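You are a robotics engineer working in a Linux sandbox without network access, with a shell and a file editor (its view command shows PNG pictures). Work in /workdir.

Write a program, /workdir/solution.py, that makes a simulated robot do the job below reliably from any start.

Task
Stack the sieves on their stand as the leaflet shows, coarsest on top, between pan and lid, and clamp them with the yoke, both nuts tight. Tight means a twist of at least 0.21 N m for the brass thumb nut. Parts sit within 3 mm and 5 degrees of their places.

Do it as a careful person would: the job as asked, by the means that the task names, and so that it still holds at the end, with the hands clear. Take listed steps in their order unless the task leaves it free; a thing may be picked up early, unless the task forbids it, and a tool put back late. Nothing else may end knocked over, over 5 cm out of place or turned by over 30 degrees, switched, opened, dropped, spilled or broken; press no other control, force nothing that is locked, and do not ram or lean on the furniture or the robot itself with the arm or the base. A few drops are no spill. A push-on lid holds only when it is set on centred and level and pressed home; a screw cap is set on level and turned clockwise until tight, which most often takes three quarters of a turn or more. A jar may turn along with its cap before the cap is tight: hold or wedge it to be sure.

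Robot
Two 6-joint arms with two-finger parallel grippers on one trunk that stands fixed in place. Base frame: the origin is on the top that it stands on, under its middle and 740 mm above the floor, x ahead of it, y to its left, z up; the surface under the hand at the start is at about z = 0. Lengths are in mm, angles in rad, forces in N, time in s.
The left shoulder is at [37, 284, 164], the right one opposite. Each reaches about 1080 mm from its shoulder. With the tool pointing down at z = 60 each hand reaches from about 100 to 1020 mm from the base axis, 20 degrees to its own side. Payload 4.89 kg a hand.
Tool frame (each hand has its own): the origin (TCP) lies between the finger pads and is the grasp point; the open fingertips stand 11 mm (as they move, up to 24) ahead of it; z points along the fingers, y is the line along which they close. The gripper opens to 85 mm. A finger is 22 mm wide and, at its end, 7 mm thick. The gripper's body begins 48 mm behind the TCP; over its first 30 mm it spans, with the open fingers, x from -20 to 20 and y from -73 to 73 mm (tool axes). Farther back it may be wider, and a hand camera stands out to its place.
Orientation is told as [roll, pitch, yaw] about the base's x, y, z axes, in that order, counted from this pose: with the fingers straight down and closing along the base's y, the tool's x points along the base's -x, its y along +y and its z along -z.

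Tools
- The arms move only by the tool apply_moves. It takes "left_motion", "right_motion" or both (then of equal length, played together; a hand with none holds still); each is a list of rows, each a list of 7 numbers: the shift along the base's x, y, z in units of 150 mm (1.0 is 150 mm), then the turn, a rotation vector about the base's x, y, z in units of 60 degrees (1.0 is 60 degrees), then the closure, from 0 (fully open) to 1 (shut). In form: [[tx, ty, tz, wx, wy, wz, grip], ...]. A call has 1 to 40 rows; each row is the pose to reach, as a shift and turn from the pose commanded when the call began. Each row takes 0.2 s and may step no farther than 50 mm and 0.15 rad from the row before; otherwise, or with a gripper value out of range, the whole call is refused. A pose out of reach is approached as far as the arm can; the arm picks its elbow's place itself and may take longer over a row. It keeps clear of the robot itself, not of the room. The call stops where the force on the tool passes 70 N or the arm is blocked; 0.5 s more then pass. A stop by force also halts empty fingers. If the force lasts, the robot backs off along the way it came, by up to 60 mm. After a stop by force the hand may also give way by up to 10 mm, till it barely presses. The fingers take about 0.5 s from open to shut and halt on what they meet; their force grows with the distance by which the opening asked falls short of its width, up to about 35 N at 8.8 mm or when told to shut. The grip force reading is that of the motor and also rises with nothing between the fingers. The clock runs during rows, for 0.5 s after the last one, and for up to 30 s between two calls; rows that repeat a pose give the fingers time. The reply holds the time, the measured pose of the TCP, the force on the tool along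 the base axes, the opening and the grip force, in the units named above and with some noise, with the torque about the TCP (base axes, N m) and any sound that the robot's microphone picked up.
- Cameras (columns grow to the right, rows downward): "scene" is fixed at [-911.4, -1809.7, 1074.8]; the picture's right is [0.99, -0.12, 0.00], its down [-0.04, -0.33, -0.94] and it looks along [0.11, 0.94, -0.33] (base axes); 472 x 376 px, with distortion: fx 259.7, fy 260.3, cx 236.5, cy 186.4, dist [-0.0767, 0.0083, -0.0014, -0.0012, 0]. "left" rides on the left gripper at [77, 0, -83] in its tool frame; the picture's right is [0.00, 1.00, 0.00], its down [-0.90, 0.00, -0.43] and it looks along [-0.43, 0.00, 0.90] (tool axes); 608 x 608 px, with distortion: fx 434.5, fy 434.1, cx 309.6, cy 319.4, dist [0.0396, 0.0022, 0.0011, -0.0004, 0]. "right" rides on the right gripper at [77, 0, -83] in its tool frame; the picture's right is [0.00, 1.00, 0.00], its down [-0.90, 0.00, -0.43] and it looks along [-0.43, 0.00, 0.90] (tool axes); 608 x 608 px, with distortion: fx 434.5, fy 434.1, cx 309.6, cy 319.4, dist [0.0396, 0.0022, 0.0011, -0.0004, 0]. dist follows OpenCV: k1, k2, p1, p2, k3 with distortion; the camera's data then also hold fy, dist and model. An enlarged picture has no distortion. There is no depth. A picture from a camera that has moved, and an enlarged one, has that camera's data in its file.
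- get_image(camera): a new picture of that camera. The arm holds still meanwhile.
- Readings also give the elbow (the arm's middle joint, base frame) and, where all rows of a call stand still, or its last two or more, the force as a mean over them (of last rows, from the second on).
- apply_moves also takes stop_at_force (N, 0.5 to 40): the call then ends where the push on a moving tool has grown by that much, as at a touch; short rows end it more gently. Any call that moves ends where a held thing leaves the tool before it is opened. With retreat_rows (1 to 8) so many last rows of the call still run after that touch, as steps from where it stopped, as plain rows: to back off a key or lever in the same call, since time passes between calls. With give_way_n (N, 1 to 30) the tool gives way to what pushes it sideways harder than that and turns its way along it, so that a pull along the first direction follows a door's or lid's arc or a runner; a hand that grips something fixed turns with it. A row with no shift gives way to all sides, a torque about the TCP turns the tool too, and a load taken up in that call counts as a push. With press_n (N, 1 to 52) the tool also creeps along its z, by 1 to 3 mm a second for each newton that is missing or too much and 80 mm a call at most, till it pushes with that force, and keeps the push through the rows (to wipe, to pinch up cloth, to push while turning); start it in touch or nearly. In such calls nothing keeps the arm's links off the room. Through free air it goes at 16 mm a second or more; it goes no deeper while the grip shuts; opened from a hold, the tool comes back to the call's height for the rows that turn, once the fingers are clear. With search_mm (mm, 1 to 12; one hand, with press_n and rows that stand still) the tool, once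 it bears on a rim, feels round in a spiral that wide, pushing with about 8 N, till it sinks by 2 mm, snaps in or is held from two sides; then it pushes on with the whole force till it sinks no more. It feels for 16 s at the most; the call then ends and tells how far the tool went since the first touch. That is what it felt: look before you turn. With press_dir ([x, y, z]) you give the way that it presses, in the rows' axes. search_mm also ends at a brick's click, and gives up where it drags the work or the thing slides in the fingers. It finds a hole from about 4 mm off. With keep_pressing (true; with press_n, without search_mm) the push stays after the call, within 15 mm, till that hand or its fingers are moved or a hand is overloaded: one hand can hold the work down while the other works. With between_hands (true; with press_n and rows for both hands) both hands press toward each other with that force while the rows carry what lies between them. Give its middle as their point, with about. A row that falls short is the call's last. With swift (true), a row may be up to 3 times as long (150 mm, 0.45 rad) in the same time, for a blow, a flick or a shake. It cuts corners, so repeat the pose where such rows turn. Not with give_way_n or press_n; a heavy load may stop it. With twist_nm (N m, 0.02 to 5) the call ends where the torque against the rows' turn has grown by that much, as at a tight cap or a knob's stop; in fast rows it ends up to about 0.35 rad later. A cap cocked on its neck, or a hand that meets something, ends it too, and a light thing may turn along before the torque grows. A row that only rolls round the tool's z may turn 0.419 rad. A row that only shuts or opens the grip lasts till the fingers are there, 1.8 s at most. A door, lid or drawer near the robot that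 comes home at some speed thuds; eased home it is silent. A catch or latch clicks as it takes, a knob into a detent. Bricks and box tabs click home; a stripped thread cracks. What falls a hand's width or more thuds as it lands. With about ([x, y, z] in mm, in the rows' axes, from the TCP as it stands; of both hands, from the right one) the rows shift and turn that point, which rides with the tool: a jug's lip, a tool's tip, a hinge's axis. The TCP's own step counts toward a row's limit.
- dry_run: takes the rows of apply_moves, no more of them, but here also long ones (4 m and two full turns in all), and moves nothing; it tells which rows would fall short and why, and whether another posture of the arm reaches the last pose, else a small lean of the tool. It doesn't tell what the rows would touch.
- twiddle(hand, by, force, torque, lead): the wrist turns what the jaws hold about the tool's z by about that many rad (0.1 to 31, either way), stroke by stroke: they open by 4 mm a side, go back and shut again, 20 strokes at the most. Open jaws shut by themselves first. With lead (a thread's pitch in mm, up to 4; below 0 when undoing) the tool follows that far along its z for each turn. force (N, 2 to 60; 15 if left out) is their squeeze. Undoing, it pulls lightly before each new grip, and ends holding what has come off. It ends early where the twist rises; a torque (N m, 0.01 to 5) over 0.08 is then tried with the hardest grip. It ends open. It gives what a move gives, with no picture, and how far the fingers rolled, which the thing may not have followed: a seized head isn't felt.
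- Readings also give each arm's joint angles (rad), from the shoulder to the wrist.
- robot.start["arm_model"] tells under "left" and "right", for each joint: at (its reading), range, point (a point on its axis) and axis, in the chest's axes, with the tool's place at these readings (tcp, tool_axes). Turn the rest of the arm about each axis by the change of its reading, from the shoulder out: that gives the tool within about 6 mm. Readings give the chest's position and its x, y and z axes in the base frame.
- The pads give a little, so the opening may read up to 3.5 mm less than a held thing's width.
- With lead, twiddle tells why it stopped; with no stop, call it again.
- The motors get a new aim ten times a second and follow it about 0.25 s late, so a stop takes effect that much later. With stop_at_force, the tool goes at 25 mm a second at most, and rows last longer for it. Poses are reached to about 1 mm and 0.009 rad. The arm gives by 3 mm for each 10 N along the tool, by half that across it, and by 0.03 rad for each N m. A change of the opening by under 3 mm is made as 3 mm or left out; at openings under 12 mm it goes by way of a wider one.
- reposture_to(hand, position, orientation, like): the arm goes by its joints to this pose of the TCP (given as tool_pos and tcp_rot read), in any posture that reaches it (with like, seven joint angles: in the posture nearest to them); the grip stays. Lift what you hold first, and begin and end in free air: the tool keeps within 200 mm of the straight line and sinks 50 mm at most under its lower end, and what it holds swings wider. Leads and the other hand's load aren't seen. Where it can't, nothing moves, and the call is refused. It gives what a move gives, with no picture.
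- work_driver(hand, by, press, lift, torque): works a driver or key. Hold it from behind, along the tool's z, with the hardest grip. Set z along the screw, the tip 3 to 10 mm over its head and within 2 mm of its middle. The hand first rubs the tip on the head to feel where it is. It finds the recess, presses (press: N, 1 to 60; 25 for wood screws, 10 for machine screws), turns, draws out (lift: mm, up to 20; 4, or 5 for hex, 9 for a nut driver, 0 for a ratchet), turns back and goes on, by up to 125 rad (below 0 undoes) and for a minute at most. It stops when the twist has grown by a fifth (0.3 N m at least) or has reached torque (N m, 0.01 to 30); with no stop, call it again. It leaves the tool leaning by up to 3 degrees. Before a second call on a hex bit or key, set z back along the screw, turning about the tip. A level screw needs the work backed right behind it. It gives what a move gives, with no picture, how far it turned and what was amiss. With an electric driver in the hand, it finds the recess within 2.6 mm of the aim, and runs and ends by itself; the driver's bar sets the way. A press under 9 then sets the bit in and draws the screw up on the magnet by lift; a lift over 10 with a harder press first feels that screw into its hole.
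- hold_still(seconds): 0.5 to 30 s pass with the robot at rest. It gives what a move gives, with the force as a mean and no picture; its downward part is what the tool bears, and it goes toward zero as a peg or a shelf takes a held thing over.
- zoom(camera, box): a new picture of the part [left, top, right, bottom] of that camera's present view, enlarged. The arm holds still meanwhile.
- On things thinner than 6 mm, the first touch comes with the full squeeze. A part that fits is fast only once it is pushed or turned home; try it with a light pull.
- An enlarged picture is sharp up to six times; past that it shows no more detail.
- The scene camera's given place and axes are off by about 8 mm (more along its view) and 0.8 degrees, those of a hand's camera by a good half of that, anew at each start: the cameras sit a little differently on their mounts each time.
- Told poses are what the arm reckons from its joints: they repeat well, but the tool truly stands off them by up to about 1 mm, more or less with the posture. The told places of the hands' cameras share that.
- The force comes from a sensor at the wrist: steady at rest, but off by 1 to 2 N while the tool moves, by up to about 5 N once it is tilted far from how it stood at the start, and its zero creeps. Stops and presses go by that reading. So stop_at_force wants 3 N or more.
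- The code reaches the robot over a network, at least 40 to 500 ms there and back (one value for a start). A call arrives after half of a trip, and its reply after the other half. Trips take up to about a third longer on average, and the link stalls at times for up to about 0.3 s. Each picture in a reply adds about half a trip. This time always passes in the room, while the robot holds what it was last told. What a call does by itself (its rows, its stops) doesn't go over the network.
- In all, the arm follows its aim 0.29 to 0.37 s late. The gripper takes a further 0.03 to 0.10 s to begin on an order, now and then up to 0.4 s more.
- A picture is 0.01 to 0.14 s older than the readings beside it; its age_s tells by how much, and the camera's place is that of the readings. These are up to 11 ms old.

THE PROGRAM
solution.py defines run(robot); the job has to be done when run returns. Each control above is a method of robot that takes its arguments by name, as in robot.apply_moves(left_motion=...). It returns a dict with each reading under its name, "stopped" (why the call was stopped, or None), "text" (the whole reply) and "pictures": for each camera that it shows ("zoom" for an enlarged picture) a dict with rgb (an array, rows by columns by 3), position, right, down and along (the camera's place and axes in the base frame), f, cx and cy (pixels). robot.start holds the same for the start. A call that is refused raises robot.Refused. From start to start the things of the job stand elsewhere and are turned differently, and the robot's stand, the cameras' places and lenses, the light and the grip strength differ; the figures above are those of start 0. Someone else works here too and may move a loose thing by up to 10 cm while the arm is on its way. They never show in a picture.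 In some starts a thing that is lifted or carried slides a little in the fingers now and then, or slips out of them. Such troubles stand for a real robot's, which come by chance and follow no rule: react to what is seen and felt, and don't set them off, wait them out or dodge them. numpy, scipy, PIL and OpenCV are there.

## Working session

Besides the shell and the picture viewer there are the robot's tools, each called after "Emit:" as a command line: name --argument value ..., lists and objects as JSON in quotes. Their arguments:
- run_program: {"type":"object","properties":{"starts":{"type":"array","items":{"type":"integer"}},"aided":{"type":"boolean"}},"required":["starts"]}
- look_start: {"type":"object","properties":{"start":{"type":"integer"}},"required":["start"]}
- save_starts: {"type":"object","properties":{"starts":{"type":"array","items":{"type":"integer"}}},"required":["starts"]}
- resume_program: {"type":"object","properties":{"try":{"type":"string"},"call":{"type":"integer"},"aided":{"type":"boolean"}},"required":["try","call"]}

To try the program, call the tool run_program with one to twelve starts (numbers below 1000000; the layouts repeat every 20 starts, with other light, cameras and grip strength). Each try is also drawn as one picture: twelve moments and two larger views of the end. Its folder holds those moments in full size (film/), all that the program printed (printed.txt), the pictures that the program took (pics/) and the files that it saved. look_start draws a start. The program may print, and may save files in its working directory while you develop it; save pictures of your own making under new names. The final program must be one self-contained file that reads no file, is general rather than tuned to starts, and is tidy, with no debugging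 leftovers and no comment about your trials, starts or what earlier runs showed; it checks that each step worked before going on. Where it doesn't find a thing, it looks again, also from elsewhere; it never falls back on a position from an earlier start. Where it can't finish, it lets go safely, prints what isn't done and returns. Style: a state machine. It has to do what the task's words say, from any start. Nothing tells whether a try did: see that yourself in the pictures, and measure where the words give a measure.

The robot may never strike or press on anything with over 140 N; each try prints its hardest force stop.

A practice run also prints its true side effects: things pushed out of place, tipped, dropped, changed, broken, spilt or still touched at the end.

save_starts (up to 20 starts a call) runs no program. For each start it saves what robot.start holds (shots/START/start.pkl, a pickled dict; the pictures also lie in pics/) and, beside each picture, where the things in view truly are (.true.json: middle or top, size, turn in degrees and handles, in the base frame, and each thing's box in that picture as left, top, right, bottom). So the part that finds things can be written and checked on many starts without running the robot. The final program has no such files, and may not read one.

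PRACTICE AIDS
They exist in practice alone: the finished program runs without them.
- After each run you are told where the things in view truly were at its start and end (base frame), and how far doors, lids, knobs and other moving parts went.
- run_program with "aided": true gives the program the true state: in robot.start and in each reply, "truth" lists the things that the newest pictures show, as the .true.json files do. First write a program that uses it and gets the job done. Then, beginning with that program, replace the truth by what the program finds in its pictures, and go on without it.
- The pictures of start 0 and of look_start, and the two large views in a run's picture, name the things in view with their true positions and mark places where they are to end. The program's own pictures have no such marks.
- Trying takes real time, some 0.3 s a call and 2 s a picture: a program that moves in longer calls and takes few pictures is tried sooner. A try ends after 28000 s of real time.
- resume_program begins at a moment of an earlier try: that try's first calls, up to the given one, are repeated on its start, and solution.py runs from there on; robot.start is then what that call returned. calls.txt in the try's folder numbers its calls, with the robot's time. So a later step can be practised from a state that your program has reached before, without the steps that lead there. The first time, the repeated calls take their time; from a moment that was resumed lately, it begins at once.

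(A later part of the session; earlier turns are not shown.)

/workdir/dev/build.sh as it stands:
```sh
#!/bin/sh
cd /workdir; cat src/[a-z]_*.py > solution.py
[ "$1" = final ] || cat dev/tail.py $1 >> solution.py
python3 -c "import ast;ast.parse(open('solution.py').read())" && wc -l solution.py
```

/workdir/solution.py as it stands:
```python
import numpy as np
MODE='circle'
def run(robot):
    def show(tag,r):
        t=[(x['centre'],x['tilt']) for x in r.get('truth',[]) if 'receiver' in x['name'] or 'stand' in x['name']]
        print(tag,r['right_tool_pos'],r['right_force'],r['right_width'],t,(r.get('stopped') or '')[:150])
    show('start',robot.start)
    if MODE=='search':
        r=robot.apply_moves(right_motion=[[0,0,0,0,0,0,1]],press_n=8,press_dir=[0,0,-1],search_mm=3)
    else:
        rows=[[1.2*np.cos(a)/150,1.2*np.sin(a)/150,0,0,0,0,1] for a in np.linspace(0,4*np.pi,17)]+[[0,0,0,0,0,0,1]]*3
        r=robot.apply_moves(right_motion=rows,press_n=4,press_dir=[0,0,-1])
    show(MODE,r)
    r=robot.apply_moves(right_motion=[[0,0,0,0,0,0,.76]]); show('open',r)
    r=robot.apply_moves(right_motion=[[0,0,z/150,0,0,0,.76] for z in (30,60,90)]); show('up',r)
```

```bash
cd /workdir && awk 'length>120 {print FILENAME":"FNR": "$0}' src/*.py; sh dev/build.sh
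```

```text
1687 solution.py
```

Emit:
run_program --starts '[125,130,131,132,133,134,135,136,137,138,139,145]' --aided true

```text
start 125: the program ran to its end; ended at 1217 s after 672 calls; force stops 0; side effects: none; picture: runs/025_start125/film.png
truly, at the start (base frame, mm): sieve stand middle [305.0, -90.0, 112.0], turned -90.0 degrees; receiver pan middle [331.0, -304.0, 22.0], turned -89.0 degrees; blue sieve middle [442.0, 253.0, 22.0], turned -120.0 degrees; green sieve middle [465.0, -302.0, 22.0], turned -102.0 degrees; yellow sieve middle [302.0, 118.0, 22.0], turned -86.0 degrees; red sieve middle [442.0, 117.0, 22.0], turned -69.0 degrees; sieve lid middle [467.0, -438.0, 23.0], turned -89.0 degrees; clamp yoke middle [239.0, -373.0, 17.0], turned -89.0 degrees; sieve stack leaflet middle [655.0, 26.0, 133.0], turned -87.0 degrees; sieve clamp tray middle [370.0, -371.0, 6.0], turned -89.0 degrees; sieve tray middle [370.0, 186.0, 5.0], turned -90.0 degrees
truly, at the end (base frame, mm): sieve stand middle [305.0, -90.0, 112.0], turned -90.0 degrees; receiver pan middle [304.0, -90.0, 40.0], turned 146.0 degrees; blue sieve middle [304.0, -91.0, 67.0], turned -90.0 degrees; green sieve middle [305.0, -91.0, 94.0], turned -93.0 degrees; yellow sieve middle [305.0, -91.0, 121.0], turned -91.0 degrees; red sieve middle [305.0, -91.0, 148.0], turned -91.0 degrees; black sieve middle [305.0, -90.0, 175.0], turned -92.0 degrees; sieve lid middle [305.0, -90.0, 203.0], turned -91.0 degrees; clamp yoke middle [304.0, -90.0, 202.0], turned -90.0 degrees; sieve clamp tray middle [370.0, -371.0, 6.0], turned -89.0 degrees
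truly, parts that move: card tray right front ear turns from 90 (shut) to 0 (open) degrees: 0 at the start, 0 to 0 on the way, 0 at the end; card tray right outer wall turns from 90 (shut) to 0 (open) degrees: 0 at the start, 0 to 0 on the way, 0 at the end; card tray right back ear turns from 90 (shut) to 0 (open) degrees: 0 at the start, 0 to 0 on the way, 0 at the end; card tray right inner wall turns from 90 (shut) to 0 (open) degrees: 0 at the start, 0 to 0 on the way, 0 at the end
144s inspect: the pan sits 11.1 mm and 22 degrees off
187s inspect: the pan sits 3.5 mm and 0 degrees off
430s inspect: the black sieve sits 2.8 mm and 0 degrees off
510s approach: the lid isn't where it was
572s carry: the stand doesn't show where it was
616s carry: the stand doesn't show where it was
669s seat: the yoke doesn't go home
1217s The stack is built and clamped.

start 130: the program ran to its end; ended at 994 s after 408 calls; force stops 0; side effects: none; picture: runs/025_start130/film.png
truly, at the start (base frame, mm): sieve stand middle [317.0, -34.0, 112.0], turned -92.0 degrees; receiver pan middle [325.0, -236.0, 22.0], turned -91.0 degrees; blue sieve middle [437.0, 303.0, 22.0], turned -120.0 degrees; green sieve middle [459.0, -237.0, 22.0], turned -104.0 degrees; yellow sieve middle [297.0, 167.0, 22.0], turned -86.0 degrees; red sieve middle [437.0, 167.0, 22.0], turned -69.0 degrees; black sieve middle [297.0, 303.0, 22.0], turned -52.0 degrees; sieve lid middle [458.0, -373.0, 23.0], turned -91.0 degrees; clamp yoke middle [232.0, -303.0, 17.0], turned -91.0 degrees; sieve stack leaflet middle [647.0, -5.0, 133.0], turned -88.0 degrees; sieve tray middle [365.0, 235.0, 5.0], turned -90.0 degrees; sieve clamp tray middle [363.0, -304.0, 6.0], turned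 -91.0 degrees
truly, at the end (base frame, mm): sieve stand middle [317.0, -34.0, 112.0], turned -92.0 degrees; receiver pan middle [317.0, -33.0, 40.0], turned -46.0 degrees; blue sieve middle [317.0, -33.0, 67.0], turned -92.0 degrees; green sieve middle [317.0, -33.0, 94.0], turned -91.0 degrees; yellow sieve middle [317.0, -34.0, 121.0], turned -92.0 degrees; red sieve middle [317.0, -34.0, 148.0], turned -92.0 degrees; black sieve middle [317.0, -34.0, 175.0], turned -92.0 degrees; clamp yoke middle [317.0, -33.0, 202.0], turned -92.0 degrees; sieve clamp tray middle [363.0, -304.0, 6.0], turned -91.0 degrees
truly, parts that move: card tray right inner wall turns from 90 (shut) to 0 (open) degrees: 0 at the start, 0 to 0 on the way, 0 at the end
993s The stack is built and clamped.

start 131: the program ran to its end; ended at 1023 s after 474 calls; force stops 0; side effects: none; picture: runs/025_start131/film.png
truly, at the start (base frame, mm): sieve stand middle [319.0, -33.0, 112.0], turned -94.0 degrees; receiver pan middle [327.0, -247.0, 22.0], turned -90.0 degrees; blue sieve middle [442.0, 316.0, 22.0], turned -120.0 degrees; green sieve middle [461.0, -247.0, 22.0], turned -103.0 degrees; yellow sieve middle [301.0, 181.0, 22.0], turned -86.0 degrees; red sieve middle [441.0, 180.0, 22.0], turned -69.0 degrees; black sieve middle [302.0, 317.0, 22.0], turned -52.0 degrees; sieve lid middle [461.0, -383.0, 23.0], turned -90.0 degrees; clamp yoke middle [234.0, -315.0, 17.0], turned -90.0 degrees; brass thumb nut middle [346.0, -375.0, 12.0], turned -175.0 degrees; brass thumb nut middle [327.0, -417.0, 12.0], turned 90.0 degrees; sieve stack leaflet middle [651.0, 11.0, 133.0], turned -92.0 degrees; sieve clamp tray middle [365.0, -315.0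, 6.0], turned -90.0 degrees; sieve tray middle [370.0, 248.0, 5.0], turned -90.0 degrees
truly, at the end (base frame, mm): sieve stand middle [319.0, -33.0, 112.0], turned -94.0 degrees; receiver pan middle [318.0, -32.0, 40.0], turned -46.0 degrees; blue sieve middle [318.0, -32.0, 67.0], turned -94.0 degrees; green sieve middle [319.0, -32.0, 94.0], turned -94.0 degrees; yellow sieve middle [319.0, -31.0, 121.0], turned -94.0 degrees; red sieve middle [319.0, -32.0, 148.0], turned -94.0 degrees; black sieve middle [319.0, -32.0, 175.0], turned -94.0 degrees; sieve lid middle [319.0, -31.0, 203.0], turned -34.0 degrees; clamp yoke middle [319.0, -33.0, 202.0], turned -94.0 degrees; brass thumb nut middle [314.0, -104.0, 216.0], turned 78.0 degrees; brass thumb nut middle [324.0, 39.0, 216.0], turned 16.0 degrees; sieve clamp tray middle [365.0, -315.0, 6.0], turned -90.0 degrees; sieve tray middle [370.0, 248.0, 5.0], turned -90.0 degrees
275s inspect: the yellow sieve sits 0.7 mm and 5 degrees off
399s inspect: the black sieve sits 2.5 mm and 0 degrees off
1023s The stack is built and clamped.

start 132: the program ran to its end; ended at 960 s after 440 calls; force stops 0; side effects: none; picture: runs/025_start132/film.png
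truly, at the start (base frame, mm): sieve stand middle [313.0, -30.0, 112.0], turned -93.0 degrees; receiver pan middle [332.0, -235.0, 22.0], turned -91.0 degrees; blue sieve middle [437.0, 303.0, 22.0], turned -120.0 degrees; green sieve middle [466.0, -236.0, 22.0], turned -104.0 degrees; yellow sieve middle [297.0, 167.0, 22.0], turned -86.0 degrees; red sieve middle [437.0, 167.0, 22.0], turned -69.0 degrees; black sieve middle [297.0, 303.0, 22.0], turned -52.0 degrees; sieve lid middle [465.0, -372.0, 23.0], turned -91.0 degrees; sieve stack leaflet middle [658.0, -87.0, 133.0], turned -91.0 degrees; sieve clamp tray middle [370.0, -303.0, 6.0], turned -91.0 degrees; sieve tray middle [365.0, 235.0, 5.0], turned -90.0 degrees
truly, at the end (base frame, mm): sieve stand middle [312.0, -30.0, 112.0], turned -93.0 degrees; receiver pan middle [313.0, -30.0, 40.0], turned -43.0 degrees; blue sieve middle [313.0, -31.0, 67.0], turned -92.0 degrees; green sieve middle [314.0, -31.0, 94.0], turned -93.0 degrees; yellow sieve middle [314.0, -31.0, 121.0], turned -92.0 degrees; red sieve middle [313.0, -31.0, 148.0], turned -91.0 degrees; black sieve middle [313.0, -31.0, 175.0], turned -93.0 degrees; clamp yoke middle [313.0, -30.0, 202.0], turned -93.0 degrees; sieve clamp tray middle [370.0, -303.0, 6.0], turned -91.0 degrees
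truly, parts that move: card tray right inner wall turns from 90 (shut) to 0 (open) degrees: 0 at the start, 0 to 0 on the way, 0 at the end
202s approach: the green sieve isn't where it was
960s The stack is built and clamped.

start 133: the program ran to its end; ended at 499 s after 481 calls; force stops 0; side effects: none; picture: runs/025_start133/film.png
truly, at the start (base frame, mm): sieve stand middle [255.0, 10.0, 112.0], turned -90.0 degrees; receiver pan middle [277.0, -197.0, 22.0], turned -90.0 degrees; blue sieve middle [387.0, 343.0, 22.0], turned -121.0 degrees; green sieve middle [411.0, -197.0, 22.0], turned -103.0 degrees; yellow sieve middle [245.0, 208.0, 22.0], turned -87.0 degrees; red sieve middle [385.0, 207.0, 22.0], turned -70.0 degrees; black sieve middle [247.0, 344.0, 22.0], turned -53.0 degrees; sieve lid middle [411.0, -333.0, 23.0], turned -90.0 degrees; clamp yoke middle [184.0, -265.0, 17.0], turned -90.0 degrees; brass thumb nut middle [282.0, -321.0, 12.0], turned -126.0 degrees; brass thumb nut middle [277.0, -367.0, 12.0], turned 90.0 degrees; sieve stack leaflet middle [606.0, 48.0, 133.0], turned -92.0 degrees; sieve clamp tray middle [315.0, -265.0, 6.0], turned -90.0 degrees; sieve tray middle [314.0, 276.0, 5.0], turned -91.0 degrees
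truly, at the end (base frame, mm): sieve stand middle [255.0, 10.0, 112.0], turned -90.0 degrees; receiver pan middle [255.0, 10.0, 41.0], turned -41.0 degrees; blue sieve middle [255.0, 10.0, 68.0], turned -91.0 degrees; green sieve middle [256.0, 10.0, 95.0], turned -89.0 degrees; yellow sieve middle [256.0, 10.0, 122.0], turned -91.0 degrees; red sieve middle [255.0, 10.0, 149.0], turned -89.0 degrees; black sieve middle [247.0, 344.0, 22.0], turned -53.0 degrees; sieve lid middle [411.0, -333.0, 23.0], turned -90.0 degrees; clamp yoke middle [184.0, -265.0, 17.0], turned -90.0 degrees; brass thumb nut middle [282.0, -321.0, 12.0], turned -126.0 degrees; brass thumb nut middle [277.0, -367.0, 12.0], turned 90.0 degrees; sieve tray middle [314.0, 276.0, 5.0], turned -91.0 degrees; sieve clamp tray middle [315.0, -265.0, 6.0], turned -90.0 degrees
268s approach: the red sieve isn't where it was
328s read_label: the black sieve has gone from where it stood
347s read_label: the black sieve has gone from where it stood
366s read_label: the black sieve has gone from where it stood
386s read_label: the black sieve has gone from where it stood
404s read_label: the black sieve has gone from where it stood
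422s read_label: the black sieve has gone from where it stood
440s read_label: the black sieve has gone from where it stood
462s read_label: the black sieve has gone from where it stood
480s read_label: the black sieve has gone from where it stood
497s read_label: the black sieve has gone from where it stood
497s The black sieve won't go into its place.
499s Not done: black sieve, lid, yoke, first nut, second nut, tightening the nuts

start 134: the program ran to its end; ended at 1002 s after 452 calls; force stops 0; side effects: none; picture: runs/025_start134/film.png
truly, at the start (base frame, mm): sieve stand middle [314.0, -34.0, 112.0], turned -85.0 degrees; receiver pan middle [321.0, -260.0, 22.0], turned -89.0 degrees; blue sieve middle [437.0, 303.0, 22.0], turned -120.0 degrees; green sieve middle [455.0, -258.0, 22.0], turned -102.0 degrees; yellow sieve middle [297.0, 167.0, 22.0], turned -86.0 degrees; red sieve middle [437.0, 167.0, 22.0], turned -69.0 degrees; black sieve middle [297.0, 303.0, 22.0], turned -52.0 degrees; sieve lid middle [457.0, -394.0, 23.0], turned -89.0 degrees; clamp yoke middle [229.0, -330.0, 17.0], turned -89.0 degrees; sieve stack leaflet middle [646.0, -40.0, 133.0], turned -88.0 degrees; sieve tray middle [365.0, 235.0, 5.0], turned -90.0 degrees; sieve clamp tray middle [360.0, -328.0, 6.0], turned -89.0 degrees
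truly, at the end (base frame, mm): sieve stand middle [314.0, -34.0, 112.0], turned -85.0 degrees; receiver pan middle [313.0, -34.0, 40.0], turned -38.0 degrees; blue sieve middle [313.0, -35.0, 67.0], turned -85.0 degrees; green sieve middle [313.0, -35.0, 94.0], turned -86.0 degrees; yellow sieve middle [313.0, -35.0, 121.0], turned -87.0 degrees; red sieve middle [314.0, -35.0, 148.0], turned -87.0 degrees; black sieve middle [314.0, -35.0, 175.0], turned -82.0 degrees; sieve lid middle [314.0, -35.0, 203.0], turned -37.0 degrees; clamp yoke middle [314.0, -34.0, 202.0], turned -86.0 degrees; brass thumb nut middle [320.0, -106.0, 216.0], turned -22.0 degrees; brass thumb nut middle [308.0, 38.0, 216.0], turned 36.0 degrees; sieve clamp tray middle [360.0, -328.0, 6.0], turned -89.0 degrees
truly, parts that move: card tray front wall turns from 90 (shut) to 0 (open) degrees: 0 at the start, 0 to 0 on the way, 0 at the end; card tray right front ear turns from 90 (shut) to 0 (open) degrees: 0 at the start, 0 to 0 on the way, 0 at the end; card tray back wall turns from 90 (shut) to 0 (open) degrees: 0 at the start, 0 to 0 on the way, 0 at the end; card tray right outer wall turns from 90 (shut) to 0 (open) degrees: 0 at the start, 0 to 0 on the way, 0 at the end
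179s inspect: the blue sieve sits 0.6 mm and 6 degrees off
1002s The stack is built and clamped.

start 135: the program ran to its end; ended at 1040 s after 444 calls; force stops 0; side effects: none; picture: runs/025_start135/film.png
truly, at the start (base frame, mm): sieve stand middle [315.0, -51.0, 112.0], turned -94.0 degrees; receiver pan middle [327.0, -247.0, 22.0], turned -90.0 degrees; blue sieve middle [437.0, 303.0, 22.0], turned -120.0 degrees; green sieve middle [461.0, -247.0, 22.0], turned -103.0 degrees; yellow sieve middle [297.0, 167.0, 22.0], turned -86.0 degrees; black sieve middle [297.0, 303.0, 22.0], turned -52.0 degrees; sieve lid middle [461.0, -383.0, 23.0], turned -90.0 degrees; clamp yoke middle [234.0, -315.0, 17.0], turned -90.0 degrees; sieve stack leaflet middle [651.0, -45.0, 133.0], turned -86.0 degrees; sieve clamp tray middle [365.0, -315.0, 6.0], turned -90.0 degrees; sieve tray middle [365.0, 235.0, 5.0], turned -90.0 degrees
truly, at the end (base frame, mm): sieve stand middle [315.0, -51.0, 112.0], turned -94.0 degrees; receiver pan middle [315.0, -51.0, 40.0], turned -57.0 degrees; blue sieve middle [316.0, -51.0, 67.0], turned -95.0 degrees; green sieve middle [316.0, -51.0, 94.0], turned -93.0 degrees; yellow sieve middle [316.0, -51.0, 121.0], turned -94.0 degrees; red sieve middle [317.0, -51.0, 148.0], turned -93.0 degrees; black sieve middle [317.0, -52.0, 175.0], turned -92.0 degrees; sieve lid middle [317.0, -51.0, 203.0], turned -34.0 degrees; clamp yoke middle [316.0, -51.0, 202.0], turned -94.0 degrees; sieve clamp tray middle [365.0, -315.0, 6.0], turned -90.0 degrees
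truly, parts that move: card tray right inner wall turns from 90 (shut) to 0 (open) degrees: 0 at the start, 0 to 0 on the way, 0 at the end
361s approach: the black sieve isn't where it was
1040s The stack is built and clamped.

start 136: the program ran to its end; ended at 962 s after 520 calls; force stops 0; side effects: none; picture: runs/025_start136/film.png
truly, at the start (base frame, mm): sieve stand middle [305.0, -40.0, 112.0], turned -90.0 degrees; receiver pan middle [328.0, -253.0, 22.0], turned -91.0 degrees; blue sieve middle [437.0, 303.0, 22.0], turned -120.0 degrees; green sieve middle [462.0, -255.0, 22.0], turned -104.0 degrees; yellow sieve middle [297.0, 167.0, 22.0], turned -86.0 degrees; red sieve middle [437.0, 167.0, 22.0], turned -69.0 degrees; black sieve middle [297.0, 303.0, 22.0], turned -52.0 degrees; sieve lid middle [471.0, -410.0, 23.0], turned -50.0 degrees; clamp yoke middle [234.0, -319.0, 17.0], turned -91.0 degrees; sieve stack leaflet middle [640.0, -40.0, 133.0], turned -90.0 degrees; sieve clamp tray middle [365.0, -321.0, 6.0], turned -91.0 degrees; sieve tray middle [365.0, 235.0, 5.0], turned -90.0 degrees
truly, at the end (base frame, mm): sieve stand middle [305.0, -40.0, 112.0], turned -90.0 degrees; receiver pan middle [305.0, -40.0, 40.0], turned -44.0 degrees; blue sieve middle [305.0, -40.0, 67.0], turned -90.0 degrees; green sieve middle [305.0, -40.0, 94.0], turned -89.0 degrees; yellow sieve middle [305.0, -40.0, 121.0], turned -90.0 degrees; red sieve middle [305.0, -40.0, 148.0], turned -91.0 degrees; black sieve middle [305.0, -39.0, 175.0], turned -88.0 degrees; sieve lid middle [305.0, -39.0, 203.0], turned 10.0 degrees; clamp yoke middle [304.0, -40.0, 202.0], turned -90.0 degrees; sieve clamp tray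 middle [365.0, -321.0, 6.0], turned -91.0 degrees
truly, parts that move: card tray right inner wall turns from 90 (shut) to 0 (open) degrees: 0 at the start, 0 to 0 on the way, 0 at the end
293s grip: the fingers closed to 0.0 mm, not on the black sieve
340s inspect: the black sieve sits 2.8 mm and 1 degrees off
962s The stack is built and clamped.

start 137: the program ran to its end; ended at 1085 s after 507 calls; force stops 0; side effects: none; picture: runs/025_start137/film.png
truly, at the start (base frame, mm): sieve stand middle [317.0, -32.0, 112.0], turned -86.0 degrees; receiver pan middle [327.0, -247.0, 22.0], turned -90.0 degrees; blue sieve middle [437.0, 303.0, 22.0], turned -120.0 degrees; green sieve middle [461.0, -247.0, 22.0], turned -103.0 degrees; yellow sieve middle [292.0, 154.0, 22.0], turned 2.0 degrees; red sieve middle [437.0, 167.0, 22.0], turned -69.0 degrees; black sieve middle [297.0, 303.0, 22.0], turned -52.0 degrees; sieve lid middle [461.0, -383.0, 23.0], turned -90.0 degrees; clamp yoke middle [235.0, -299.0, 17.0], turned -95.0 degrees; sieve tray middle [365.0, 235.0, 5.0], turned -90.0 degrees; sieve stack leaflet middle [659.0, -27.0, 133.0], turned -88.0 degrees; sieve clamp tray middle [365.0, -315.0, 6.0], turned -90.0 degrees
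truly, at the end (base frame, mm): sieve stand middle [316.0, -32.0, 112.0], turned -86.0 degrees; receiver pan middle [316.0, -33.0, 40.0], turned 22.0 degrees; blue sieve middle [317.0, -33.0, 67.0], turned -87.0 degrees; green sieve middle [317.0, -32.0, 94.0], turned -85.0 degrees; yellow sieve middle [317.0, -33.0, 121.0], turned -87.0 degrees; red sieve middle [316.0, -33.0, 148.0], turned -85.0 degrees; black sieve middle [316.0, -33.0, 175.0], turned -87.0 degrees; sieve lid middle [316.0, -33.0, 203.0], turned -98.0 degrees; clamp yoke middle [316.0, -32.0, 202.0], turned -86.0 degrees; brass thumb nut middle [311.0, 39.0, 216.0], turned 11.0 degrees; sieve clamp tray middle [365.0, -315.0, 6.0], turned -90.0 degrees
truly, parts that move: card tray right front ear turns from 90 (shut) to 0 (open) degrees: 0 at the start, 0 to 0 on the way, 0 at the end; card tray right outer wall turns from 90 (shut) to 0 (open) degrees: 0 at the start, 0 to 0 on the way, 0 at the end; card tray right back ear turns from 90 (shut) to 0 (open) degrees: 0 at the start, 0 to 0 on the way, 0 at the end; card tray right inner wall turns from 90 (shut) to 0 (open) degrees: 0 at the start, 0 to 0 on the way, 0 at the end
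124s approach: the pan isn't where it was
456s carry: the move was stopped in row 9 (right hand): the held thing left the tool; the commanded pose is now the
486s carry: the move was stopped in row 4 (right hand): the held thing left the tool; the commanded pose is now the
1085s The stack is built and clamped.

start 138: the program ran to its end; ended at 1087 s after 432 calls; force stops 0; side effects: none; picture: runs/025_start138/film.png
truly, at the start (base frame, mm): sieve stand middle [305.0, -40.0, 112.0], turned -90.0 degrees; receiver pan middle [327.0, -249.0, 22.0], turned -91.0 degrees; blue sieve middle [437.0, 303.0, 22.0], turned -120.0 degrees; green sieve middle [461.0, -252.0, 22.0], turned -104.0 degrees; yellow sieve middle [297.0, 167.0, 22.0], turned -86.0 degrees; red sieve middle [437.0, 167.0, 22.0], turned -69.0 degrees; black sieve middle [297.0, 303.0, 22.0], turned -52.0 degrees; sieve lid middle [457.0, -388.0, 23.0], turned -91.0 degrees; clamp yoke middle [232.0, -315.0, 17.0], turned -91.0 degrees; sieve stack leaflet middle [647.0, -55.0, 133.0], turned -90.0 degrees; sieve tray middle [365.0, 235.0, 5.0], turned -90.0 degrees; sieve clamp tray middle [363.0, -318.0, 6.0], turned -91.0 degrees
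truly, at the end (base frame, mm): sieve stand middle [305.0, -40.0, 112.0], turned -90.0 degrees; receiver pan middle [306.0, -40.0, 40.0], turned -45.0 degrees; blue sieve middle [306.0, -40.0, 67.0], turned -90.0 degrees; green sieve middle [306.0, -40.0, 94.0], turned -90.0 degrees; yellow sieve middle [305.0, -40.0, 121.0], turned -91.0 degrees; red sieve middle [305.0, -40.0, 148.0], turned -91.0 degrees; black sieve middle [305.0, -40.0, 175.0], turned -89.0 degrees; clamp yoke middle [305.0, -40.0, 202.0], turned -90.0 degrees; sieve clamp tray middle [363.0, -318.0, 6.0], turned -91.0 degrees
truly, parts that move: card tray right outer wall turns from 90 (shut) to 0 (open) degrees: 0 at the start, 0 to 0 on the way, 0 at the end; card tray right back ear turns from 90 (shut) to 0 (open) degrees: 0 at the start, 0 to 0 on the way, 0 at the end; card tray right inner wall turns from 90 (shut) to 0 (open) degrees: 0 at the start, 0 to 0 on the way, 0 at the end
247s approach: the green sieve isn't where it was
1086s The stack is built and clamped.

start 139: the program ran to its end; ended at 901 s after 413 calls; force stops 0; side effects: none; picture: runs/025_start139/film.png
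truly, at the start (base frame, mm): sieve stand middle [305.0, -40.0, 112.0], turned -90.0 degrees; receiver pan middle [322.0, -238.0, 22.0], turned -88.0 degrees; blue sieve middle [446.0, 323.0, 22.0], turned -88.0 degrees; green sieve middle [456.0, -233.0, 22.0], turned -101.0 degrees; yellow sieve middle [299.0, 180.0, 22.0], turned -86.0 degrees; red sieve middle [439.0, 179.0, 22.0], turned -69.0 degrees; black sieve middle [300.0, 316.0, 22.0], turned -52.0 degrees; sieve lid middle [461.0, -369.0, 23.0], turned -88.0 degrees; clamp yoke middle [231.0, -310.0, 17.0], turned -88.0 degrees; sieve stack leaflet middle [648.0, -21.0, 133.0], turned -88.0 degrees; sieve tray middle [368.0, 248.0, 5.0], turned -90.0 degrees; sieve clamp tray middle [362.0, -305.0, 6.0], turned -88.0 degrees
truly, at the end (base frame, mm): sieve stand middle [305.0, -40.0, 112.0], turned -90.0 degrees; receiver pan middle [305.0, -40.0, 40.0], turned -52.0 degrees; blue sieve middle [305.0, -40.0, 67.0], turned -90.0 degrees; green sieve middle [305.0, -40.0, 94.0], turned -90.0 degrees; yellow sieve middle [305.0, -39.0, 121.0], turned -91.0 degrees; red sieve middle [305.0, -39.0, 148.0], turned -90.0 degrees; black sieve middle [305.0, -38.0, 175.0], turned -89.0 degrees; sieve lid middle [305.0, -39.0, 203.0], turned -40.0 degrees; clamp yoke middle [304.0, -40.0, 202.0], turned -90.0 degrees; sieve clamp tray middle [362.0, -305.0, 6.0], turned -88.0 degrees; sieve tray middle [368.0, 248.0, 5.0], turned -90.0 degrees
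truly, parts that move: card tray right inner wall turns from 90 (shut) to 0 (open) degrees: 0 at the start, 0 to 0 on the way, 0 at the end
901s The stack is built and clamped.

start 145: the program ran to its end; ended at 1174 s after 483 calls; force stops 0; side effects: none; picture: runs/025_start145/film.png
truly, at the start (base frame, mm): sieve stand middle [305.0, -90.0, 112.0], turned -90.0 degrees; receiver pan middle [331.0, -304.0, 22.0], turned -89.0 degrees; blue sieve middle [442.0, 253.0, 22.0], turned -120.0 degrees; green sieve middle [465.0, -302.0, 22.0], turned -102.0 degrees; yellow sieve middle [302.0, 118.0, 22.0], turned -86.0 degrees; red sieve middle [442.0, 117.0, 22.0], turned -69.0 degrees; sieve lid middle [467.0, -438.0, 23.0], turned -89.0 degrees; clamp yoke middle [239.0, -373.0, 17.0], turned -89.0 degrees; sieve stack leaflet middle [655.0, 26.0, 133.0], turned -87.0 degrees; sieve tray middle [370.0, 186.0, 5.0], turned -90.0 degrees; sieve clamp tray middle [370.0, -371.0, 6.0], turned -89.0 degrees
truly, at the end (base frame, mm): sieve stand middle [305.0, -90.0, 112.0], turned -90.0 degrees; receiver pan middle [304.0, -90.0, 40.0], turned -30.0 degrees; blue sieve middle [305.0, -90.0, 67.0], turned -91.0 degrees; green sieve middle [305.0, -90.0, 94.0], turned -90.0 degrees; yellow sieve middle [305.0, -91.0, 121.0], turned -91.0 degrees; red sieve middle [304.0, -91.0, 148.0], turned -92.0 degrees; black sieve middle [304.0, -90.0, 175.0], turned -88.0 degrees; sieve lid middle [304.0, -90.0, 203.0], turned -41.0 degrees; clamp yoke middle [305.0, -90.0, 202.0], turned -90.0 degrees; sieve clamp tray middle [370.0, -371.0, 6.0], turned -89.0 degrees
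truly, parts that move: card tray right front ear turns from 90 (shut) to 0 (open) degrees: 0 at the start, 0 to 0 on the way, 0 at the end; card tray right outer wall turns from 90 (shut) to 0 (open) degrees: 0 at the start, 0 to 0 on the way, 0 at the end; card tray right back ear turns from 90 (shut) to 0 (open) degrees: 0 at the start, 0 to 0 on the way, 0 at the end; card tray right inner wall turns from 90 (shut) to 0 (open) degrees: 0 at the start, 0 to 0 on the way, 0 at the end
498s carry: the stand doesn't show where it was
553s carry: the stand doesn't show where it was
1174s The stack is built and clamped.
```

```bash
cd /workdir && cat > dev/lg.sh <<'EOF'
#!/bin/sh
awk -v a=$2 -v b=$3 '$1>=a && $1<=b' /workdir/runs/$1/log.txt | sed -E 's/the force on the tool changed by as much as was asked; the commanded pose now lies on the row.s line, as far along as the tool got//; s/ +/ /g; s/cpu.*//' | cut -c1-${4:-210}
EOF
sh dev/lg.sh 025_start133 318 367; echo; sh dev/lg.sh 025_start136 275 341; echo; sh dev/lg.sh 025_start145 480 600 | grep -v RECHECK
```

```text
 318.4 #253 .sight_part black sieve near [217. 201. 4.] None
 318.4 #254 .sight_part black sieve near [191. 201. 4.] None
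 318.4 #255 .sight_part black sieve near [204. 214. 25.] None
 318.4 #256 .sight_part black sieve near [187. 213. 25.] None
 318.4 #257 .sight_part black sieve near [301. 211. 25.] None
 318.4 #258 .sight_part black sieve near [352. 119. 25.] None
 324.0 #262 .sight_part black sieve near [256. 340. 4.] [245.6 343.7 6.6] yaw 0.0 tilt 0.0
 324.0 #262 FIND black sieve [245.6 343.7 6.6] yaw 0.0 tilt 0.0 T [([247.0, 344.0, 22.0], -53.0, 0)] 
 324.0 #262 RECHECK black sieve T [([247.0, 344.0, 22.0], -53.0, 0)] 
 327.5 #265 .sight_part black sieve near [246. 344. 7.] None
 327.5 #265 READ_LABEL black sieve [245.6 343.7 6.6] yaw 0.0 tilt 0.0 T [([247.0, 344.0, 22.0], -53.0, 0)] 
 327.5 #265 PRINT read_label: the black sieve has gone from where it stood
 327.5 #265 RECOVER black sieve T [([247.0, 344.0, 22.0], -53.0, 0)] 
 329.0 #269 .sight_part black sieve near [237. 237. 4.] None
 329.0 #270 .sight_part black sieve near [239. 211. 4.] None
 329.0 #271 .sight_part black sieve near [211. 212. 4.] None
 329.0 #272 .sight_part black sieve near [330. 222. 4.] None
 329.0 #273 .sight_part black sieve near [206. 225. 25.] None
 329.0 #274 .sight_part black sieve near [322. 236. 25.] None
 329.0 #275 .sight_part black sieve near [307. 206. 25.] None
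 329.0 #276 .sight_part black sieve near [353. 118. 25.] None
 335.3 #280 .sight_part black sieve near [256. 363. 4.] [246. 343.9 6.1] yaw 0.0 tilt 0.0
 335.3 #280 FIND black sieve [246. 343.9 6.1] yaw 0.0 tilt 0.0 T [([247.0, 344.0, 22.0], -53.0, 0)] 
 341.1 #283 .sight_base [1.41 0.08 0. ] 0.04
 343.3 #286 .sight_part red sieve near [254. 9. 131.] [254.7 9.5 130.3] yaw 0.0 tilt 0.0
 343.3 #286 .sight_label [254.7 9.5 130.3] yaw -179.0 tilt 0.0
 343.3 #286 RECHECK black sieve T [([247.0, 344.0, 22.0], -53.0, 0)] 
 346.8 #289 .sight_part black sieve near [246. 344. 6.] None
 346.8 #289 READ_LABEL black sieve [246. 343.9 6.1] yaw 0.0 tilt 0.0 T [([247.0, 344.0, 22.0], -53.0, 0)] 
 346.8 #289 PRINT read_label: the black sieve has gone from where it stood
 346.8 #289 RECOVER black sieve T [([247.0, 344.0, 22.0], -53.0, 0)] 
 348.3 #293 .sight_part black sieve near [246. 215. 4.] None
 348.3 #294 .sight_part black sieve near [220. 217. 4.] None
 348.3 #295 .sight_part black sieve near [340. 237. 4.] None
 348.3 #296 .sight_part black sieve near [323. 201. 4.] None
 348.3 #297 .sight_part black sieve near [216. 225. 25.] None
 348.3 #298 .sight_part black sieve near [326. 235. 25.] None
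 348.3 #299 .sight_part black sieve near [316. 213. 25.] None
 348.3 #300 .sight_part black sieve near [352. 118. 25.] None
 354.7 #304 .sight_part black sieve near [260. 342. 4.] [245.9 343.7 6.3] yaw 0.0 tilt 0.0
 354.7 #304 FIND black sieve [245.9 343.7 6.3] yaw 0.0 tilt 0.0 T [([247.0, 344.0, 22.0], -53.0, 0)] 
 360.1 #307 .sight_base [1.43 0.03 0. ] -0.03
 362.2 #310 .sight_part red sieve near [254. 9. 131.] [254.7 9.3 130.4] yaw 0.0 tilt 0.0
 362.2 #310 .sight_label [254.7 9.3 130.4] yaw -179.0 tilt 0.0
 362.2 #310 RECHECK black sieve T [([247.0, 344.0, 22.0], -53.0, 0)] 
 366.0 #313 .sight_part black sieve near [246. 344. 6.] None
 366.0 #313 READ_LABEL black sieve [245.9 343.7 6.3] yaw 0.0 tilt 0.0 T [([247.0, 344.0, 22.0], -53.0, 0)] 
 366.0 #313 PRINT read_label: the black sieve has gone from where it stood
 366.0 #313 RECOVER black sieve T [([247.0, 344.0, 22.0], -53.0, 0)] 

 275.3 #221 SEAT red sieve T [([306.0, -40.0, 149.0], -91.0, 0)] 
 277.8 #224 .sight_part red sieve near [305. -41. 131.] [306.3 -40.7 130.8] yaw 0.0 tilt 0.0
 277.8 #224 .sight_label [306.3 -40.7 130.8] yaw 179.0 tilt 0.0
 277.8 #224 INSPECT red sieve drift [ 1.36 0.18 -0. ] T [([306.0, -40.0, 149.0], -91.0, 0)] 
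 280.7 #228 .sight_part black sieve near [297. 303. 6.] [296.9 302.1 5.4] yaw 0.0 tilt 0.0
 280.7 #228 FIND black sieve [296.9 302.1 5.4] yaw 0.0 tilt 0.0 T [([297.0, 303.0, 22.0], -52.0, 0)] 
 280.7 #228 RECHECK black sieve T [([297.0, 303.0, 22.0], -52.0, 0)] 
 282.7 #231 .sight_part black sieve near [297. 302. 5.] [296.9 301.9 5.5] yaw 0.0 tilt 0.0
 282.7 #231 .sight_label [296.9 301.9 5.5] yaw -142.0 tilt 0.0
 282.7 #231 READ_LABEL black sieve [296.9 301.9 5.5] yaw -142.0 tilt 0.0 T [([297.0, 303.0, 22.0], -52.0, 0)] 
 282.7 #232 CHOOSE_GRIP black sieve left cost 6.4 pick -144 lean 0 spare None T [([297.0, 303.0, 22.0], -52.0, 0)] 
 287.9 #235 APPROACH black sieve [297.3 298.1 3.9] yaw -142.0 tilt 0.0 T [([301.0, 281.0, 22.0], -51.0, 0)] 
 292.7 #238 GRIP black sieve T [([308.0, 242.0, 22.0], -49.0, 0)] 
 292.7 #238 PRINT grip: the fingers closed to 0.0 mm, not on the black sieve
 295.8 #240 RECOVER black sieve T [([308.0, 242.0, 22.0], -49.0, 0)] 
 297.6 #244 .sight_part black sieve near [253. 324. 4.] None
 297.6 #245 .sight_part black sieve near [308. 244. 4.] [308.1 240.9 5.3] yaw 0.0 tilt 0.0
 300.6 #249 .sight_part black sieve near [308. 240. 5.] [307.9 240.7 5.5] yaw 0.0 tilt 0.0
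 300.6 #249 FIND black sieve [307.9 240.7 5.5] yaw 0.0 tilt 0.0 T [([308.0, 242.0, 22.0], -49.0, 0)] 
 304.0 #252 .sight_base [ 1.89 -0.75 0. ] -0.07
 305.1 #255 .sight_part red sieve near [305. -41. 131.] [306. -40.9 130.9] yaw 0.0 tilt 0.0
 305.1 #255 .sight_label [306. -40.9 130.9] yaw 178.0 tilt 0.0
 305.1 #255 RECHECK black sieve T [([308.0, 242.0, 22.0], -49.0, 0)] 
 308.1 #258 .sight_part black sieve near [308. 241. 6.] [307.9 241.3 5.5] yaw 0.0 tilt 0.0
 308.1 #258 .sight_label [307.9 241.3 5.5] yaw -139.0 tilt 0.0
 308.1 #258 READ_LABEL black sieve [307.9 241.3 5.5] yaw -139.0 tilt 0.0 T [([308.0, 242.0, 22.0], -49.0, 0)] 
 308.1 #259 CHOOSE_GRIP black sieve left cost 7.1 pick -24 lean 0 spare None T [([308.0, 242.0, 22.0], -49.0, 0)] 
 314.3 #262 APPROACH black sieve [308. 241.1 5.2] yaw -139.0 tilt 0.0 T [([308.0, 242.0, 22.0], -49.0, 0)] 
 318.9 #266 GRIP black sieve held [-0.7 -1.8 0.9] [0.2 0.1 0.1] at [307.1 240.4 5.2] yaw -163.0 tilt 0.0 w 3.5 T [([309.0, 241.0, 22.0], -50.0, 0)] 
 325.4 #270 .sight_held [ 0.43 0.24 -0. ] [-0. 0. -0.]
 325.4 #270 .sight_base [-0.43 -0.35 0. ] -0.11
 325.4 #270 CARRY black sieve held [-0.3 -1.6 0.9] [0.2 0.1 0.1] at [305.6 -41.2 252.6] yaw 156.1 tilt 0.3 w 3.5 T [([307.0, -42.0, 269.0], -91.0, 0)] 
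 327.5 #272 .sight_held [0.26 0.28 0. ] [-0. 0. 0.]
 327.5 #272 AIM black sieve held [-0.4 -1.5 0.9] [0.2 0.1 0.1] at [305.6 -40.4 178.5] yaw 156.1 tilt 0.3 w 3.5 off [ 0.55 0. -0. ] T [([307.0, -41.0, 195.0], -91.0, 0)] 
 334.5 #278 apply_moves {'stop_at_force': 4} stopped in row 9 (left hand): [260.1, -20.5, 201.2] F [0.7, 0.5, 0.6] w 3.5 []
 336.7 #280 SEAT black sieve T [([307.0, -42.0, 176.0], -90.0, 0)] 
 340.4 #283 .sight_part black sieve near [305. -41. 158.] [306.3 -43.1 158.7] yaw 0.0 tilt 0.0
 340.4 #283 .sight_label [306.3 -43.1 158.7] yaw 179.0 tilt 0.0
 340.4 #283 INSPECT black sieve drift [0. 0. 0.] T [([307.0, -42.0, 176.0], -90.0, 0)] 
 340.4 #283 PRINT inspect: the black sieve sits 2.8 mm and 1 degrees off
 340.4 #283 RECOVER black sieve T [([307.0, -42.0, 176.0], -90.0, 0)] 

 481.1 #290 APPROACH yoke [ 238.1 -373.3 10.6] yaw 90.7 tilt 0.0 T [([239.0, -373.0, 17.0], -89.0, 0)] 
 487.6 #294 GRIP yoke held [-0.1 0.7 0.1] [-0.1 0. 0.1] at [ 237. -373.5 10.6] yaw 90.6 tilt 0.0 w 36.0 T [([238.0, -373.0, 17.0], -89.0, 0)] 
 495.7 #298 .sight_held [-0.13 -0.08 -0.11] [ 0. -0. -0.]
 498.2 #300 .sight_rod None
 498.2 #300 CARRY yoke held [-0.2 0.7 -0. ] [-0.1 0. 0.1] at [274.1 -89.6 236.7] yaw 90.1 tilt 0.1 w 36.0 T [([275.0, -89.0, 243.0], -90.0, 0)] 
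 498.2 #300 PRINT carry: the stand doesn't show where it was
 511.1 #304 apply_moves {'stop_at_force': 5} stopped in row 18 (right hand): [239.1, -366.2, 36.6] F [-2.2, -0.1, -0.9] w 36.0 []
 515.3 #306 RECOVER yoke T [([239.0, -373.0, 17.0], -89.0, 0)] 
 520.2 #310 .sight_part yoke near [ 238. -373. 11.] [ 238.1 -372.8 10.4] yaw 90.5 tilt 0.0
 520.2 #310 FIND yoke [ 238.1 -372.8 10.4] yaw 90.5 tilt 0.0 T [([239.0, -373.0, 17.0], -89.0, 0)] 
 525.0 #313 .sight_base [ 1.9 -0.04 0. ] -0.19
 527.6 #316 .sight_part lid near [304. -89. 185.] [303. -89.1 184.9] yaw 0.0 tilt 0.0
 527.6 #318 CHOOSE_GRIP yoke right cost 22.5 pick 0 lean 40 spare None T [([239.0, -373.0, 17.0], -89.0, 0)] 
 535.9 #321 APPROACH yoke [ 238.3 -374. 10.8] yaw 90.5 tilt 0.0 T [([239.0, -373.0, 17.0], -89.0, 0)] 
 542.4 #325 GRIP yoke held [0.5 0.5 0.4] [-0.3 -0.3 0.2] at [ 237.5 -374.4 10.8] yaw 90.3 tilt 0.0 w 36.0 T [([238.0, -374.0, 17.0], -90.0, 0)] 
 550.7 #329 .sight_held [-0.4 0. -0.33] [-0. 0. 0.1]
 553.2 #331 .sight_rod None
 553.2 #331 CARRY yoke held [0.1 0.5 0.1] [-0.3 -0.3 0.3] at [273.9 -89.1 238. ] yaw 89.8 tilt 0.1 w 36.0 T [([275.0, -89.0, 244.0], -90.0, 0)] 
 553.2 #331 PRINT carry: the stand doesn't show where it was
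 565.5 #335 apply_moves {'stop_at_force': 5} stopped in row 18 (right hand): [239.2, -366.0, 37.3] F [-2.3, 0.5, -2.4] w 36.0 []
 569.5 #337 RECOVER yoke T [([239.0, -374.0, 17.0], -89.0, 0)] 
 574.3 #341 .sight_part yoke near [ 238. -373. 11.] [ 238.4 -373. 10.3] yaw 90.5 tilt 0.0
 574.3 #341 FIND yoke [ 238.4 -373. 10.3] yaw 90.5 tilt 0.0 T [([239.0, -374.0, 17.0], -89.0, 0)] 
 579.5 #344 .sight_base [1.86 0.06 0. ] -0.28
 582.1 #347 .sight_part lid near [304. -89. 185.] [303.2 -88.8 184.9] yaw 0.0 tilt 0.0
 582.1 #350 CHOOSE_GRIP yoke right cost 32.5 pick 0 lean 40 spare None T [([239.0, -374.0, 17.0], -89.0, 0)] 
 590.9 #353 APPROACH yoke [ 238.6 -374.4 10.5] yaw 90.5 tilt 0.0 T [([239.0, -374.0, 17.0], -89.0, 0)] 
 597.6 #357 GRIP yoke held [ 0.5 0.7 -0.1] [-0.3 -0.1 0.1] at [ 238.1 -374.7 10.5] yaw 90.4 tilt 0.0 w 36.0 T [([239.0, -374.0, 17.0], -90.0, 0)] 
```

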